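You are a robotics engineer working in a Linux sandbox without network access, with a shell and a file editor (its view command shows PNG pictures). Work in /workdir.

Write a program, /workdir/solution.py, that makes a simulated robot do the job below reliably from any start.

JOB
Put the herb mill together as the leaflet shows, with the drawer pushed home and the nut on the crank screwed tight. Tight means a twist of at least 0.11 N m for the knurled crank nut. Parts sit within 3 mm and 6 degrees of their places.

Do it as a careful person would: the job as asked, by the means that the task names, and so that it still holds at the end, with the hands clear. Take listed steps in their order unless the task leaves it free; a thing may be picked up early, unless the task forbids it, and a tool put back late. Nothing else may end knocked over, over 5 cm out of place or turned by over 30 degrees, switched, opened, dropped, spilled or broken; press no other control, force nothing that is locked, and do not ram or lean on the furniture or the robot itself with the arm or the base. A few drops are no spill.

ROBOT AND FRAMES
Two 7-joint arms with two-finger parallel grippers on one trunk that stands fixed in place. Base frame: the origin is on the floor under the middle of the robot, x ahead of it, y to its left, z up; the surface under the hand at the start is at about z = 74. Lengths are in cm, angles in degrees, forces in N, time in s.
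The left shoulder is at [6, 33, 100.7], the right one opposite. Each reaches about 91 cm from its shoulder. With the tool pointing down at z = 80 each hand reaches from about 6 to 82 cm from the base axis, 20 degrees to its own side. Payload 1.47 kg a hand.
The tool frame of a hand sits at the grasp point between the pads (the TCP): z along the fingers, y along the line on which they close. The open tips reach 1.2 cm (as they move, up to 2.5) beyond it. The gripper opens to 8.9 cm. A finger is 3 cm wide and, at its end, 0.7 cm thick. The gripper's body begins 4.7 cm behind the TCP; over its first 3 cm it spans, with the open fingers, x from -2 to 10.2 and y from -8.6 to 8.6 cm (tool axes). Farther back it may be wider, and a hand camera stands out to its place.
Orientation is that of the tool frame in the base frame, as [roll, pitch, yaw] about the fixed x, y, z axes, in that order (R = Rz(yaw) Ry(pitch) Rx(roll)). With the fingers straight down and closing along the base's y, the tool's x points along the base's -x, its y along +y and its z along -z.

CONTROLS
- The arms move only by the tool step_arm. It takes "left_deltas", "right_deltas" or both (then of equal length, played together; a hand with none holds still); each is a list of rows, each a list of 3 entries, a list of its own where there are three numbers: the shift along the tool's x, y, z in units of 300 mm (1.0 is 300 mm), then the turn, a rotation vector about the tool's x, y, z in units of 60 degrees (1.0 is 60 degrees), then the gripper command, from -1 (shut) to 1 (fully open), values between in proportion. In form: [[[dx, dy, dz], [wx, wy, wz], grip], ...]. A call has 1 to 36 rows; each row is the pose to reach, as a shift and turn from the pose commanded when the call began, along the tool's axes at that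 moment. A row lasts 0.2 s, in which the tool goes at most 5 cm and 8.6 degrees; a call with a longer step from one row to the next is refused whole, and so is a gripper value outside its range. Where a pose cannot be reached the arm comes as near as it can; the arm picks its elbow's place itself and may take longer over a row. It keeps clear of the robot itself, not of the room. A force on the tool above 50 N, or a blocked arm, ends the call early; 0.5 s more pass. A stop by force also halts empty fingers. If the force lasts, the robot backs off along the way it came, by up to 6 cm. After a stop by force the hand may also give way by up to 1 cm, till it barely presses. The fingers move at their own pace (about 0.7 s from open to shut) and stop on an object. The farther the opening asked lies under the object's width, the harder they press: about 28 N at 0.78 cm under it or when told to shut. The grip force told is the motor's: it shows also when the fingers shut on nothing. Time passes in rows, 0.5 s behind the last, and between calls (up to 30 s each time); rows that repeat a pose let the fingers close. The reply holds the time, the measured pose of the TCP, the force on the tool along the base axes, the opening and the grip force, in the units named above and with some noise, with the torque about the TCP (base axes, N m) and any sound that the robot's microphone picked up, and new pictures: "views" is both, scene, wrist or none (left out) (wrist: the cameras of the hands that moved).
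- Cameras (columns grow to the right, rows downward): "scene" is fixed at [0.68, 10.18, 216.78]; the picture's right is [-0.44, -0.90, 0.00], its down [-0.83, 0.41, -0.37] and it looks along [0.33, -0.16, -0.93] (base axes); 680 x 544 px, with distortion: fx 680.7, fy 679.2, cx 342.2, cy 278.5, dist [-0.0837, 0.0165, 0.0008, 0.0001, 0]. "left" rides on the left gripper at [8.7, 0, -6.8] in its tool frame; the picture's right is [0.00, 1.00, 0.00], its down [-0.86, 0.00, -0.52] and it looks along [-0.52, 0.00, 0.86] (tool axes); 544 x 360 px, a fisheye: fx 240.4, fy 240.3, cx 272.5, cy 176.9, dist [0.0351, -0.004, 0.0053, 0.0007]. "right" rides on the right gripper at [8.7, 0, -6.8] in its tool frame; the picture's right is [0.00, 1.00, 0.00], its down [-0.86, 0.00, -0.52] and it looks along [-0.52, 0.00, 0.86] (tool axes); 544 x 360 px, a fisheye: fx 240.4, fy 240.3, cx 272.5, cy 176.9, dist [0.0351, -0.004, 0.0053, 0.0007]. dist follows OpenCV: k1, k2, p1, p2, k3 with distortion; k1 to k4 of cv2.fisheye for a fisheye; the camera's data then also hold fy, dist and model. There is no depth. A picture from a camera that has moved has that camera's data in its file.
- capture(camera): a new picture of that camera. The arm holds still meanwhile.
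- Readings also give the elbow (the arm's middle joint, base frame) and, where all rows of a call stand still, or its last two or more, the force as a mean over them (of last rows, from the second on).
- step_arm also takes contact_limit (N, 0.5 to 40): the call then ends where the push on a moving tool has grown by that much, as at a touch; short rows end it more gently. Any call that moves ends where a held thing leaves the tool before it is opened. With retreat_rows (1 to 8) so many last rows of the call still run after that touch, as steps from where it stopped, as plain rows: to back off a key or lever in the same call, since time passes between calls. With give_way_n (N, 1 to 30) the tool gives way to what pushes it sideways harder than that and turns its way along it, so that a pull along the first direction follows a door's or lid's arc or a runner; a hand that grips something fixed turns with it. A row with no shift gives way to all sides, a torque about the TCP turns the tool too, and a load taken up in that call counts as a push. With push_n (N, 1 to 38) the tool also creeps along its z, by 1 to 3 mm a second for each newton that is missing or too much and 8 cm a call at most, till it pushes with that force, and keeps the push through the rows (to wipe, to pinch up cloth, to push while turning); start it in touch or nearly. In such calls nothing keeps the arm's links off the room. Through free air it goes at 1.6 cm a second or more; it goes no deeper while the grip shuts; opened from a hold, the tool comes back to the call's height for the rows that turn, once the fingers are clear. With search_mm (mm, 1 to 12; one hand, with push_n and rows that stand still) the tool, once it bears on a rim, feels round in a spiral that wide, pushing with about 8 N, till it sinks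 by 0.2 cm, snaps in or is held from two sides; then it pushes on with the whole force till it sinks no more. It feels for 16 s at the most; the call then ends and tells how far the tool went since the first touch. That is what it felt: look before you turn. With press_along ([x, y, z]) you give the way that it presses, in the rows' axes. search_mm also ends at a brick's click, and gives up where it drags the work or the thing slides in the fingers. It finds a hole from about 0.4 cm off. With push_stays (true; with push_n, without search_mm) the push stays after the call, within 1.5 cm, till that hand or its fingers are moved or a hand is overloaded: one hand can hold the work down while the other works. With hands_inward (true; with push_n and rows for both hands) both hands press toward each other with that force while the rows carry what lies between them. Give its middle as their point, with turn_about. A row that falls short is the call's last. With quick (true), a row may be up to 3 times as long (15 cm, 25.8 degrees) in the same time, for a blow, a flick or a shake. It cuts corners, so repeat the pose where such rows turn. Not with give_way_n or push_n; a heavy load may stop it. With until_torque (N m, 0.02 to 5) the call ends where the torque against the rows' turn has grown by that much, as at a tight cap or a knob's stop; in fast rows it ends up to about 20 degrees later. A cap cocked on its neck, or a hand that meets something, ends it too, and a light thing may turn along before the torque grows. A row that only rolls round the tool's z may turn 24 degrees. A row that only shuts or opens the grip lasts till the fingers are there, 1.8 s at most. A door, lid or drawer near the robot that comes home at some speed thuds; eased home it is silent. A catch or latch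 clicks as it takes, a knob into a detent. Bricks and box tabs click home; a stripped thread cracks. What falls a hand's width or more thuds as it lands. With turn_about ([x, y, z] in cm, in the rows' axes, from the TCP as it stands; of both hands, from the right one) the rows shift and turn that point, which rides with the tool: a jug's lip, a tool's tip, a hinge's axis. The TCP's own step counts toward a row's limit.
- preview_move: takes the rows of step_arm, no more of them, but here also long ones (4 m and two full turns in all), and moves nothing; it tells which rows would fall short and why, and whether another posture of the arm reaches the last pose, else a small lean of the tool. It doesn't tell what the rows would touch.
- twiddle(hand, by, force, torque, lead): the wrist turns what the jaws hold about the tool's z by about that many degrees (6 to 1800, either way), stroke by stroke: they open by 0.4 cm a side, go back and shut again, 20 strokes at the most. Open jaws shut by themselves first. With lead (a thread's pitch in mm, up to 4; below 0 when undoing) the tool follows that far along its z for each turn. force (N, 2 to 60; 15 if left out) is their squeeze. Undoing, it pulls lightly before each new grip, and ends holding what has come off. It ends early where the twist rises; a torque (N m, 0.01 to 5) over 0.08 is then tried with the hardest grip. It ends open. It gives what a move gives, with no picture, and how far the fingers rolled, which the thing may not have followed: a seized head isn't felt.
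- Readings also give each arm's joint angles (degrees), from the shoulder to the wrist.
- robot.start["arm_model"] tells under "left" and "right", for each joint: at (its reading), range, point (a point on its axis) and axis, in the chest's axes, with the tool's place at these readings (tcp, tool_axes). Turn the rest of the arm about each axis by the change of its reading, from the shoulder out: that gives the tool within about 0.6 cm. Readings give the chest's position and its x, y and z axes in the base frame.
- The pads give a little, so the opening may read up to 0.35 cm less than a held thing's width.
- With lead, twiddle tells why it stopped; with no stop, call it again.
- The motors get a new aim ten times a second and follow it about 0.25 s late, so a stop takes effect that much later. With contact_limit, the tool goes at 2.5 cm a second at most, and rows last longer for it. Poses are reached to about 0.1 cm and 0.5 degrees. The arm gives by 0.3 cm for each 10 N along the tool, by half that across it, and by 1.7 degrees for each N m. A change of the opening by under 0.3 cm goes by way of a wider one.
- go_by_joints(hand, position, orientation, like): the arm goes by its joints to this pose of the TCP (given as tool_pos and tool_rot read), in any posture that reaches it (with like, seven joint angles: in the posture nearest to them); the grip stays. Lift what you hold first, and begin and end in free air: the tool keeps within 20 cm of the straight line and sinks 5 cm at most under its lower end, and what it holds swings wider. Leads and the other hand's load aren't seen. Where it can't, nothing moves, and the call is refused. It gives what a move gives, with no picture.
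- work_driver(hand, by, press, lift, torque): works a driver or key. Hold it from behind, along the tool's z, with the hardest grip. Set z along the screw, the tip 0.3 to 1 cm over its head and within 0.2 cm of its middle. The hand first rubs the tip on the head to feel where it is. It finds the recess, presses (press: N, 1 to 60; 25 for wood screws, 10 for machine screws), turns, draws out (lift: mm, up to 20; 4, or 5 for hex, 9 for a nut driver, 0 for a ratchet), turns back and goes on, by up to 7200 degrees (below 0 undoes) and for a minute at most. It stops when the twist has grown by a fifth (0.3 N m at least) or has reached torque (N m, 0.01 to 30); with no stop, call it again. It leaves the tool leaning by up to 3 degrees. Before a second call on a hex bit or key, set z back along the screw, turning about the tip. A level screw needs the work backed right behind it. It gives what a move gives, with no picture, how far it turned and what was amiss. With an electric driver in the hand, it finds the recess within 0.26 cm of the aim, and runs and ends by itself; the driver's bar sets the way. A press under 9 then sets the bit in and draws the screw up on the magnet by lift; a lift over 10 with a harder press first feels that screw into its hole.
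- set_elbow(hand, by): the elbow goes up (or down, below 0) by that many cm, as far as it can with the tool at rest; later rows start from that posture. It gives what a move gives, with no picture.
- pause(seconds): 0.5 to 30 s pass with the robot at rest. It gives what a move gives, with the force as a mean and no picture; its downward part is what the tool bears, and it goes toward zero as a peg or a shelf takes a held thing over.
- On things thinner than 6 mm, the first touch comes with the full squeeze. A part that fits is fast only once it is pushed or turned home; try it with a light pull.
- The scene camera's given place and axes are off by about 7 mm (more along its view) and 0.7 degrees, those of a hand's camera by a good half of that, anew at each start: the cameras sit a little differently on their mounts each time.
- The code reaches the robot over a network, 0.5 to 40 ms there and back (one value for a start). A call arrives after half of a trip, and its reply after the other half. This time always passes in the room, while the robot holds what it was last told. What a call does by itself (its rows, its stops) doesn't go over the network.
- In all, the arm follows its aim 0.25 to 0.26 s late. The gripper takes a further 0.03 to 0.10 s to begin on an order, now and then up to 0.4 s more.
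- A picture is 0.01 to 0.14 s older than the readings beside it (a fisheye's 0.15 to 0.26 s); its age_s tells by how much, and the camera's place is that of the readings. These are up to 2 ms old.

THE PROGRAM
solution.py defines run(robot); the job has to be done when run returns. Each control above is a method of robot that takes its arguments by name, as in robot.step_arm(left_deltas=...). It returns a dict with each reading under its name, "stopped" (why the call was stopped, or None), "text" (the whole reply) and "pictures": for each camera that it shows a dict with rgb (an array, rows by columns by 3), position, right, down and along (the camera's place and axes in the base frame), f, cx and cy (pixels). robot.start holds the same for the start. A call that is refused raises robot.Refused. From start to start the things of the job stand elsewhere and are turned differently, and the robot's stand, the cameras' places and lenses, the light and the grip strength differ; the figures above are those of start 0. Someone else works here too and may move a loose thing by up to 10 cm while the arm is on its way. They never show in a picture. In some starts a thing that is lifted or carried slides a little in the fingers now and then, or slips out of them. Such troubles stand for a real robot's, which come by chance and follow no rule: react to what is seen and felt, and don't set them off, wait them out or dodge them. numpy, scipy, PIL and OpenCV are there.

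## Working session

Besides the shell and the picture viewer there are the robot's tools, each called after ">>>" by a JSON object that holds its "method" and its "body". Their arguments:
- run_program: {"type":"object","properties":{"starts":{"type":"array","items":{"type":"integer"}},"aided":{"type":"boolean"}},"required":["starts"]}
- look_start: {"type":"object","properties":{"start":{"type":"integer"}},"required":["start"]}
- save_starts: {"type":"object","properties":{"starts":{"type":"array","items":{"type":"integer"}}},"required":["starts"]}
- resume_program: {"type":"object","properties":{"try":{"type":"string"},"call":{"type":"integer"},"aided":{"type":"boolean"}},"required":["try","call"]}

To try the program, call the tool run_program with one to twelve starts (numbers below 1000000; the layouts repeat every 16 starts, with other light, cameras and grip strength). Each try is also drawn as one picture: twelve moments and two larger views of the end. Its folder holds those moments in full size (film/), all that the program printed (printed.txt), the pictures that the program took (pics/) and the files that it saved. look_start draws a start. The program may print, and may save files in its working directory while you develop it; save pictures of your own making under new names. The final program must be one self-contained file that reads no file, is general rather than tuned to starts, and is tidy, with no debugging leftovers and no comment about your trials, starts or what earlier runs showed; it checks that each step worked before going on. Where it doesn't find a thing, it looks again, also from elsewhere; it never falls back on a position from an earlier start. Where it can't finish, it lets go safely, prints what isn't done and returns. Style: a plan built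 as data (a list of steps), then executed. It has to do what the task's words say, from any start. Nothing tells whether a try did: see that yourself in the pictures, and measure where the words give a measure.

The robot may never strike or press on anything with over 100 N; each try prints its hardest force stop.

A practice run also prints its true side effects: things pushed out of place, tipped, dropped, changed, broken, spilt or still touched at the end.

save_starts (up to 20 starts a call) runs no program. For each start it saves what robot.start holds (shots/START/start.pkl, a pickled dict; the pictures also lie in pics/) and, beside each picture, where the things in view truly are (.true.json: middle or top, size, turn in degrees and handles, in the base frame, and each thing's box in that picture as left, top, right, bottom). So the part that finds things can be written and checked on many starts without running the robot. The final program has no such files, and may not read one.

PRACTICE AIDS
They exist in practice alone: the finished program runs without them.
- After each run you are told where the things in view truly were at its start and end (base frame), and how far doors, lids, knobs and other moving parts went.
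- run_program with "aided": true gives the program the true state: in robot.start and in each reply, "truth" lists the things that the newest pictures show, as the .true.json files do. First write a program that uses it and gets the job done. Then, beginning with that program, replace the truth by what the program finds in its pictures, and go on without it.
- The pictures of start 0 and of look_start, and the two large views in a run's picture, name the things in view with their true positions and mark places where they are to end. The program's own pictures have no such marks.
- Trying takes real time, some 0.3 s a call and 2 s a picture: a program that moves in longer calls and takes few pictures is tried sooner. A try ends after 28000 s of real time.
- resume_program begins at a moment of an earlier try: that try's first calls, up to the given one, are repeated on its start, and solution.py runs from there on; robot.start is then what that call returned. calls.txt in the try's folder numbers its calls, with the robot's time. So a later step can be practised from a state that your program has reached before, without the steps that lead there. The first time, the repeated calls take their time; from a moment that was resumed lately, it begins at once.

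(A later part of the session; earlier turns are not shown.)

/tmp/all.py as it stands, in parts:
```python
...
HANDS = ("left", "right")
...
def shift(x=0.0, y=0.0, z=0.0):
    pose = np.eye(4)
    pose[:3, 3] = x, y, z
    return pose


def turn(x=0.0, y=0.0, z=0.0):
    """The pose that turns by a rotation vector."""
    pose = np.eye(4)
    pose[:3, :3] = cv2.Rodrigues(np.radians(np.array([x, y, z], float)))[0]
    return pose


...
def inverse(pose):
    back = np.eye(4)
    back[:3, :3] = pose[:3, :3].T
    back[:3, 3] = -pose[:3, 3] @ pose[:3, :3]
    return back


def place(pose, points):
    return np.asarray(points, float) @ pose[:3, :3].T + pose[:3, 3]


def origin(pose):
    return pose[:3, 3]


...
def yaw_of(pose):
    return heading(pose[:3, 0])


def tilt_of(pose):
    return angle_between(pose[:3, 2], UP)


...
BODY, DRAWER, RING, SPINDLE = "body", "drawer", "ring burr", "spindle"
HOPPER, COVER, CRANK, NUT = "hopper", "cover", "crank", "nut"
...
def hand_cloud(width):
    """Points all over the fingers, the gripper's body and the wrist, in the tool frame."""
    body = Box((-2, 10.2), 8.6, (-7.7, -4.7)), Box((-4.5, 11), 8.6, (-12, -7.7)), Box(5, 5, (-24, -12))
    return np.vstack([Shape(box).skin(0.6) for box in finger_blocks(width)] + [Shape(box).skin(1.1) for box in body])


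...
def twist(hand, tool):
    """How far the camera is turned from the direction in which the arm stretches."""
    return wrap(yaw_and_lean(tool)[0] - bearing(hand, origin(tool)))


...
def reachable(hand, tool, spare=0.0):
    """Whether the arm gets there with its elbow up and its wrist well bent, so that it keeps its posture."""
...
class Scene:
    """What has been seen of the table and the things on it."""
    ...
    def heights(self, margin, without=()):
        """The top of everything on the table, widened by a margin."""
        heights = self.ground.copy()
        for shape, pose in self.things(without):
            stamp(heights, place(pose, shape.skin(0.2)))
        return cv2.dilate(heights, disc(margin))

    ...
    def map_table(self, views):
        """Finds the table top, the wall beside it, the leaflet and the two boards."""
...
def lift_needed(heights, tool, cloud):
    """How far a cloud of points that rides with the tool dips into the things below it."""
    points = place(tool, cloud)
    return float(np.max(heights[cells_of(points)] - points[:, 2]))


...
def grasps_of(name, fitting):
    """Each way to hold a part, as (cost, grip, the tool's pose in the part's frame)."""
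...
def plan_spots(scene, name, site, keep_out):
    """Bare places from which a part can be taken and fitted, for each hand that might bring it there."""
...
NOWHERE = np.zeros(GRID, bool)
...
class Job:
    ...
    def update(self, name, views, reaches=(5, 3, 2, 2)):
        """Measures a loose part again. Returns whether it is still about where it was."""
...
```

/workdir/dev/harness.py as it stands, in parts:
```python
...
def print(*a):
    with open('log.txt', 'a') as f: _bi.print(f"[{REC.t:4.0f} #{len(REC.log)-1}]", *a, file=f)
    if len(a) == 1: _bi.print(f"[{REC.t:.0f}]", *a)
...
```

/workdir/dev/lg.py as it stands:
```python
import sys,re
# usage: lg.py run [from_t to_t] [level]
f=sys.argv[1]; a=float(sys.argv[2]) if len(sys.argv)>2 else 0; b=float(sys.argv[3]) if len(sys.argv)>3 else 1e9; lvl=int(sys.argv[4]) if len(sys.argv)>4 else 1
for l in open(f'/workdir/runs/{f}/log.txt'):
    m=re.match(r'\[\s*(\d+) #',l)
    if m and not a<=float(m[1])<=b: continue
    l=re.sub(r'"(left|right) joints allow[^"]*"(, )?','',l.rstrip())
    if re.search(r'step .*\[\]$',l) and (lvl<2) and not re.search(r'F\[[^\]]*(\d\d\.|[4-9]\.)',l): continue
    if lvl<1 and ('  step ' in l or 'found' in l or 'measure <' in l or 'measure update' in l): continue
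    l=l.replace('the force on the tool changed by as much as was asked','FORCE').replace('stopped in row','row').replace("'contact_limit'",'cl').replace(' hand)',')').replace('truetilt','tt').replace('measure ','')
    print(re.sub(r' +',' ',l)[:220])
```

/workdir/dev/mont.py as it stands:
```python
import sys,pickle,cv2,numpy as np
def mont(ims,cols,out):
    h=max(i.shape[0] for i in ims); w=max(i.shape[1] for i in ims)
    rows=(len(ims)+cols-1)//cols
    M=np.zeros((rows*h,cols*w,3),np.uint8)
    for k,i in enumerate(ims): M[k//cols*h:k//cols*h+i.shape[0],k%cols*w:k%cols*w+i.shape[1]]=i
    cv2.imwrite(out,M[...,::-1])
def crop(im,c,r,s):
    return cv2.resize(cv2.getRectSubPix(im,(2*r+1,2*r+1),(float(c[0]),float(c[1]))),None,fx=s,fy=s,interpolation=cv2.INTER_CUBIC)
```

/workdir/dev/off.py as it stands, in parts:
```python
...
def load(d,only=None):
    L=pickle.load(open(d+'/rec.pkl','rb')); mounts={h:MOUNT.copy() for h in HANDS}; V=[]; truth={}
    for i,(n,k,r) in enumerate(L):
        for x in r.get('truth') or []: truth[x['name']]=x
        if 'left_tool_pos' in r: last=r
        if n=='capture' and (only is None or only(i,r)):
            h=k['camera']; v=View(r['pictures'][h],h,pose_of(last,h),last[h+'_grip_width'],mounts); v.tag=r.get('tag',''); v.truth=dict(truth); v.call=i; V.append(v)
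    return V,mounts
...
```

```bash
cd /workdir/dev && python3 lg.py 016_start103 455 645 1 | cut -c1-170 | grep -v "genexpr"; python3 lg.py 016_start106 245 460 0 | cut -c1-170 | grep -v genexpr
```

```text
[ 459 #211] PICK cover False left lean 24 twist 7 w 2.54 goal [47.25 -9. 74. ] [21.4, 59.5, 1.8, 65.6, -8.5, 31.5, 13.2] err [-0.02 0.01 0.04 0. ] tt 0
[ 462 #212] step fetch/set_aside/put_down {} l [66.25 -7.35 82.71] F[-0.9, -1.3, -0.6] w0.0 ['row 10 (left): the held thing left the tool']
[ 462 #212] put the cover on: the cover slipped out of the fingers
[ 462 #212] STEP recover real 851
[ 462 #212] STEP survey real 851
[ 481 #225] found cover 0.85 [74.52 -1.21 74. ] tilt 0 err [ 0.02 -0.01 0. -0. ] tt 0
[ 481 #225] found crank 0.76 [ 36.61 -10.63 74. ] tilt 0 err [-0.04 -0.03 0. 0.24] tt 0
[ 481 #225] found nut 0.83 [ 73.04 -10.19 74.8 ] tilt 0 err [ 0.04 0.01 -0. 0. ] tt 0
[ 481 #225] STEP mount cover real 913
[ 505 #227] go_b glance/look/park {'hand': 'left'} l [ 56.01 44.01 103. ] F[0.3, -0.6, -0.7] w8.88 []
[ 509 #229] update cover 0.72 [74.45 -1.27 74. ] yaw 0.0 tilt 0.0 moved [-0.07 -0.06 0. ] err [-0.05 -0.07 0. -0. ] tt 0
[ 509 #229] PICK cover True False
[ 509 #229] STEP set_aside cover real 939
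[ 512 #231] update cover 0.66 [74.48 -1.27 74. ] yaw 0.0 tilt 0.0 moved [ 0.03 -0. 0. ] err [-0.02 -0.07 0. 0. ] tt 0
[ 518 #236] PICK cover False right lean 16 twist 5 w 2.53 goal [50.75 -9.75 74. ] [22.3, 58.3, 3.5, 64.2, -2.0, 41.7, -4.7] err [-0.03 0.01 0.08 -0. ] tt 0
[ 524 #238] step fetch/set_aside/put_down {cl: 3} r [50.09 -9.54 78.1 ] F[0.0, -0.4, -0.2] w2.53 ['row 10 (right): FORCE']
[ 529 #242] update cover 0.70 [50.81 -9.56 74. ] yaw -30.0 tilt 0.0 moved [0.06 0.19 0. ] err [ 0.01 -0.06 0. -0. ] tt 0
[ 535 #244] go_b fetch/pick/park {'hand': 'right'} r [ 55.97 -44.02 103. ] F[0.3, -0.2, -0.3] w8.86 []
[ 541 #246] update cover 0.89 [50.8 -9.61 74. ] yaw -30.0 tilt 0.0 moved [-0.01 -0.06 -0. ] err [-0. -0.11 -0. -0. ] tt 0
[ 547 #251] PICK cover True left lean 0 twist -1 w 2.62 goal [57.62 7.46 89.2 ] [26.9, 43.8, 21.2, 89.0, -18.7, 50.8, 9.4] err [ 0.02 -0.06 0.03 -0. ] tt 0
[ 550 #253] check_in_hand cover 0.71 [57.42 7.47 95.78] yaw -9.9 tilt 0.8 moved [-0.14 -0.01 0.03] err [-0.08 -0.03 0.08 -0. ] tt 0
[ 550 #253] check_in_hand cover 0.39 [57.35 7.5 95.15] yaw -9.9 tilt 0.7 moved [-0.21 0.02 -0.1 ] err [-0.15 -0. -0.55 -0. ] tt 0
[ 550 #253] present body 0.81 [57.56 7.49 74. ] yaw -9.8 tilt 0.0 moved [-0.06 0.04 0. ] err [-0.04 -0.01 0. 0.18] tt 0
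[ 556 #256] INSERTED cover [-0.12 -0.01 -0.66]
[ 561 #261] step mount/insert {cl: 3} l [57.66 7.46 93.04] F[-0.4, 0.0, 0.0] w2.57 ['row 7 (left): FORCE']
[ 561 #261] INSERTED cover [ 0.05 -0.03 0.04]
[ 563 #264] check_seat cover 0.81 [57.59 7.46 89.32] yaw -9.9 tilt 0.4 moved [-0.01 0. 0.12] err [-0.01 -0.04 0.12 0. ] tt 0
[ 563 #264] check_seat spindle 0.63 [57.6 7.43 81.01] yaw 80.1 tilt 0.5 moved [-0. 0. -0.] err [-0. -0.07 0.01 -0.85] tt 0
[ 563 #264] STEP mount crank real 1026
[ 572 #267] update crank 0.76 [ 36.62 -10.64 74. ] yaw -60.0 tilt 0.0 moved [ 0. -0.01 -0. ] err [-0.03 -0.04 0. 0.03] tt 0
[ 577 #269] update crank 0.74 [ 36.68 -10.7 74. ] yaw -59.8 tilt 0.0 moved [ 0.06 -0.06 -0. ] err [ 0.03 -0.1 0. 0.24] tt 0
[ 583 #275] PICK crank True right lean 0 twist 84 w 2.2 goal [57.56 7.49 91.75] [23.8, 7.3, 11.6, 147.8, -3.3, 25.2, -82.2] err [ 0.02 -0.13 0.03 0.5 ] tt 0
[ 587 #277] check_in_hand crank 0.79 [57.56 7.18 95.53] yaw -100.1 tilt 1.4 moved [-0.04 -0.26 -0.19] err [ 0.02 -0.36 -0.17 -0.12] tt 0
[ 587 #277] check_in_hand crank 0.64 [57.57 7.2 94.94] yaw -100.2 tilt 8.5 moved [-0.03 -0.24 -0.28] err [ 0.03 -0.34 -0.76 -0.18] tt 0
[ 587 #277] present body 0.78 [57.6 7.5 74. ] yaw -9.8 tilt 0.0 moved [0.04 0.01 0. ] err [-0. 0. 0. 0.2] tt 0
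[ 592 #282] step mount/insert {cl: 3} r [57.6 7.73 96.61] F[0.0, -0.4, 0.5] w2.2 ['row 4 (right): FORCE']
[ 599 #288] step mount/insert {cl: 3} r [57.58 7.51 94.48] F[-0.1, -0.7, 0.6] w2.2 ['row 12 (right): FORCE']
[ 599 #288] INSERTED crank [ 0.21 -0.02 -0.14]
[ 601 #291] check_seat crank 0.72 [57.57 7.19 91.77] yaw -99.8 tilt 8.2 moved [ 0.03 -0.13 0.02] err [0.02 0.05 1.27 0.16] tt 9
[ 601 #291] check_seat spindle 0.39 [57.63 7.44 81.01] yaw 80.2 tilt 1.7 moved [ 0. 0. -0.] err [0.03 0.04 0.01 0.16] tt 1
[ 601 #291] STEP start_nut real 1083
[ 605 #293] update nut 0.78 [ 73.12 -10.24 74.8 ] yaw 0.0 tilt 0.0 moved [ 0.08 -0.05 -0. ] err [ 0.12 -0.04 -0. -0. ] tt 0
[ 605 #293] PICK nut True False
[ 605 #293] STEP set_aside nut real 1089
[ 605 #293] PICK nut False False
[ 605 #293] start the nut on its thread: no hand can take the nut
[ 605 #293] STEP recover real 1090
[ 605 #293] STEP survey real 1090
[ 624 #306] found nut 0.85 [ 73.03 -10.17 74.8 ] tilt 0 err [ 0.03 0.03 -0. 0. ] tt 0
[ 624 #306] STEP start_nut real 1127
[ 636 #308] go_b glance/look/park {'hand': 'left'} l [ 55.96 44.02 102.97] F[0.4, -0.1, -0.2] w8.89 []
[ 640 #310] update nut 0.78 [ 73.13 -10.23 74.8 ] yaw 0.0 tilt 0.0 moved [ 0.1 -0.06 0. ] err [ 0.13 -0.03 -0. 0. ] tt 0
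[ 640 #310] PICK nut True False
[ 640 #310] STEP set_aside nut real 1141
[ 640 #310] PICK nut False False
[ 640 #310] start the nut on its thread: no hand can take the nut
[ 640 #310] STEP recover real 1142
[ 640 #310] STEP survey real 1142
[ 247 #108] PICK ring burr False left lean 16 twist 125 w 4.62 goal [44.25 38. 74. ] [4.7, 25.8, -9.9, 118.9, 34.8, 31.6, 93.9] err [ 0.01 -0.03 -0. -0. ] tt 0
[ 252 #109] seat the ring burr in the notches: the ring burr slipped out of the fingers
[ 252 #109] STEP recover real 464
[ 252 #109] STEP survey real 464
[ 269 #122] STEP mount ring burr real 532
[ 293 #124] go_b glance/look/park {'hand': 'right'} r [ 55.99 -43.95 102.97] F[0.5, -0.5, -0.5] w8.87 []
[ 307 #135] PICK ring burr True left lean 0 twist 0 w 4.52 goal [52.92 11. 83. ] [30.3, 11.6, -35.3, 142.9, 13.9, 28.3, -9.8] err [ 0.08 -0.04 0.04 -0.1 ] tt 0
[ 310 #136] seat the ring burr in the notches: the ring burr slipped out of the fingers
[ 310 #136] STEP recover real 584
[ 310 #136] STEP survey real 584
[ 315 #138] go_b recover/survey/park {'hand': 'left'} l [ 56.03 43.99 103.01] F[-0.1, 0.5, 0.2] w0.01 []
[ 328 #150] STEP mount ring burr real 653
[ 354 #152] go_b glance/look/park {'hand': 'right'} r [ 56.02 -44.02 103.04] F[-0.7, -0.2, 0.5] w8.87 []
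[ 366 #161] PICK ring burr True left lean 0 twist 6 w 4.52 goal [52.92 11. 83. ] [21.0, 11.2, -20.8, 141.5, 8.1, 28.1, -0.1] err [ 0.01 -0. -0.01 0.4 ] tt 0
[ 370 #163] check_in_hand ring burr 0.70 [52.98 11.05 85.26] yaw -3.8 tilt 2.1 moved [ 0.06 -0. -0.23] err [ 0.08 -0.05 0.06 0.2 ] tt 1
[ 370 #163] check_in_hand ring burr 0.67 [52.95 11.05 85.26] yaw -3.8 tilt 0.8 moved [ 0.03 -0. 0.27] err [ 0.05 -0.05 0.06 0.22] tt 1
[ 370 #163] present body 0.71 [52.9 11.01 74. ] yaw -3.5 tilt 0.0 moved [-0.02 0.01 -0. ] err [-0. 0.01 -0. -0.47] tt 0
[ 373 #166] INSERTED ring burr [-0.01 -0.02 0.21]
[ 376 #169] check_seat ring burr 0.82 [52.77 11.04 82.9 ] yaw -3.6 tilt 0.3 moved [-0.12 0.05 -0.1 ] err [-0.03 0.04 -0.1 0.41] tt 0
[ 376 #169] STEP mount spindle real 728
[ 391 #180] PICK spindle True left lean 0 twist 1 w 1.2 goal [52.9 11.01 81. ] [15.4, 35.8, -20.9, 87.4, 14.0, 59.3, -7.1] err [ 0.02 -0.03 -0.04 -0.1 ] tt 0
[ 393 #181] set the spindle through the ring: the spindle slipped out of the fingers
[ 393 #181] STEP recover real 760
[ 393 #181] STEP survey real 760
[ 398 #183] go_b recover/survey/park {'hand': 'left'} l [ 56.04 43.96 103.01] F[0.5, -0.8, -0.6] w0.04 []
[ 430 #197] go_b recover/survey/park {'hand': 'left'} l [ 55.99 44.03 102.94] F[0.4, 0.0, 0.3] w8.9 []
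[ 435 #199] go_b recover/survey/park {'hand': 'right'} r [ 56.04 -43.91 103.02] F[0.9, -0.4, 0.0] w8.87 []
[ 452 #214] STEP recover real 919
[ 452 #214] STEP survey real 919
```

```bash
cd /workdir/dev && cat > t9.py <<'E'
from off import *
d='/workdir/runs/016_start103'
M=pickle.load(open(d+'/meas.pkl','rb')); m=[x for x in M if x[0]==310][0]
V,mounts=load(d,lambda i,r:294<=i<=306); mounts.update(m[8])
S=Scene(); S.poses=m[6]; S.seated=m[7]; S.stand=m[9]; S.map_table(V); S.complete=True
print(S.poses.keys(),[ (origin(b),yaw_of(b)) for b in S.boards]); pickle.dump(S.__dict__,open('/tmp/s103.pkl','wb'))
sp=plan_spots(S,NUT,S.pose(BODY),NOWHERE); print({h:len(v) for h,v in sp.items()})
pose=S.pose(NUT); print(place(inverse(S.boards[0]),origin(pose)),place(inverse(S.boards[1]),origin(pose)))
around={margin:S.heights(margin,[NUT]) for margin in (0,.3)}
for hand in HANDS:
  for cost,grip,tool in grasps_of(NUT,False):
    at=pose@tool
    if reachable(hand,at) and reachable(hand,shift(z=5)@at):
        print(hand,round(cost),round(twist(hand,at)),round(tilt_of(turn(x=180)@at)),[round(max(lift_needed(around[m],at,hand_cloud(w)) for w in (5,2.8)),2) for m in around])
E
python3 t9.py | head -60; grep -h "set_e" -A1 ../runs/016*/log.txt | cut -c1-400; python3 - <<'E'
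import pickle
L=pickle.load(open('/workdir/runs/016_start101/rec.pkl','rb'))
for i in (58,59): print(L[i][0],L[i][2]['time'],L[i][2]['left_elbow'],L[i][2]['left_joint angles'],L[i][2]['left_tool_pos'],L[i][2]['left_tool_rot'])
print(L[59][2]['text'])
E
```

```text
dict_keys(['body', 'nut']) [(array([ 71.03, -19.06,  74.  ]), np.float64(74.13916416201168)), (array([64.26, 45.72, 74.  ]), np.float64(73.39311929500315))]
{'left': 0, 'right': 0}
[9.09 0.5  0.8 ] [-51.05 -24.38   0.8 ]
left 32 33 32 [0.23, 0.23]
left 32 -43 32 [0.23, 0.23]
left 32 -28 32 [0.23, 0.23]
left 32 -12 32 [0.23, 0.33]
left 24 -12 24 [0.05, 0.13]
left 32 3 32 [0.23, 0.33]
left 24 3 24 [0.05, 0.13]
left 32 18 32 [0.23, 0.23]
left 24 18 24 [0.05, 0.05]
left 36 33 32 [-0.02, -0.02]
left 36 -43 32 [-0.02, -0.02]
left 36 -28 32 [-0.02, -0.02]
left 36 -12 32 [-0.02, 0.08]
left 28 -12 24 [-0.2, -0.12]
left 36 3 32 [-0.02, 0.08]
left 28 3 24 [-0.2, -0.12]
left 36 18 32 [-0.02, -0.02]
left 28 18 24 [-0.2, -0.2]
right 24 -19 24 [0.05, 0.05]
right 16 -19 16 [-0.15, -0.15]
right 8 -19 8 [-0.35, -0.35]
right 24 -4 24 [0.05, 0.05]
right 16 -4 16 [-0.15, -0.15]
right 8 -4 8 [-0.35, -0.35]
right 24 11 24 [0.05, 0.05]
right 16 11 16 [-0.15, -0.15]
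right 8 11 8 [-0.35, -0.35]
right 24 27 24 [0.05, 0.05]
right 16 26 16 [-0.15, -0.15]
right 8 26 8 [-0.35, -0.35]
right 32 42 32 [0.23, 0.23]
right 24 42 24 [0.05, 0.05]
right 16 42 16 [-0.15, -0.15]
right 8 41 8 [-0.35, -0.35]
right 32 57 32 [0.23, 0.23]
right 24 57 24 [0.05, 0.05]
right 16 57 16 [-0.15, -0.15]
right 8 56 8 [-0.35, -0.35]
right 32 72 32 [0.23, 0.23]
right 24 72 24 [0.05, 0.05]
right 16 72 16 [-0.15, -0.15]
right 8 71 8 [-0.35, -0.35]
right 16 101 16 [-0.15, -0.15]
right 24 100 24 [9.73, 10.12]
right 32 100 32 [13.19, 13.84]
right 8 116 8 [-0.35, -0.29]
right 16 116 16 [-0.15, -0.08]
right 24 115 24 [0.05, 0.13]
right 32 115 32 [1.99, 2.9]
right 8 -124 8 [-0.35, -0.35]
right 16 -123 16 [-0.15, -0.15]
right 24 -123 24 [0.05, 0.05]
right 32 -123 32 [0.23, 0.23]
right 8 -109 8 [-0.35, -0.35]
right 16 -108 16 [-0.15, -0.15]
right 24 -108 24 [0.05, 0.05]
right 32 -108 32 [0.23, 0.23]
step_arm 159.3 [28.53, 41.21, 118.5] [-22.3, 43.4, 8.8, 77.2, -6.8, 60.1, -16.0] [68.29, 51.02, 83.18] [179.8, 0.1, -3.5]
set_elbow 160.1 [28.53, 41.21, 118.5] [-22.3, 43.4, 8.8, 77.2, -6.8, 60.0, -16.0] [68.34, 51.03, 83.28] [179.9, 0.0, -3.5]
time: 160.1
left_tool_pos: [68.34, 51.03, 83.28]
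left_tool_rot: [179.9, 0.0, -3.5]
left_ft_force: [-1.0, 0.1, -0.6]
left_ft_torque: [0.01, 0.01, 0.01]
left_grip_width: 7.96
left_gripper_force: 0.2
left_joint angles: [-22.3, 43.4, 8.8, 77.2, -6.8, 60.0, -16.0]
left_elbow: [28.53, 41.21, 118.5]
left hand out of reach, approached as far as the arm can: row 1
right_tool_pos: [56.07, -43.78, 102.86]
right_tool_rot: [-179.9, -0.1, 0.2]
right_ft_force: [0.6, -0.6, 0.1]
right_ft_torque: [0.0, -0.02, 0.03]
right_grip_width: 8.87
right_gripper_force: 0.0
right_joint angles: [4.7, 6.8, -18.0, 99.0, 2.3, 74.4, -14.0]
right_elbow: [14.42, -33.9, 129.38]
chest position: [0.0, 0.0, 100.7]
chest axes: [[1.0, 0.0, 0.0], [0.0, 1.0, 0.0], [0.0, 0.0, 1.0]]
```

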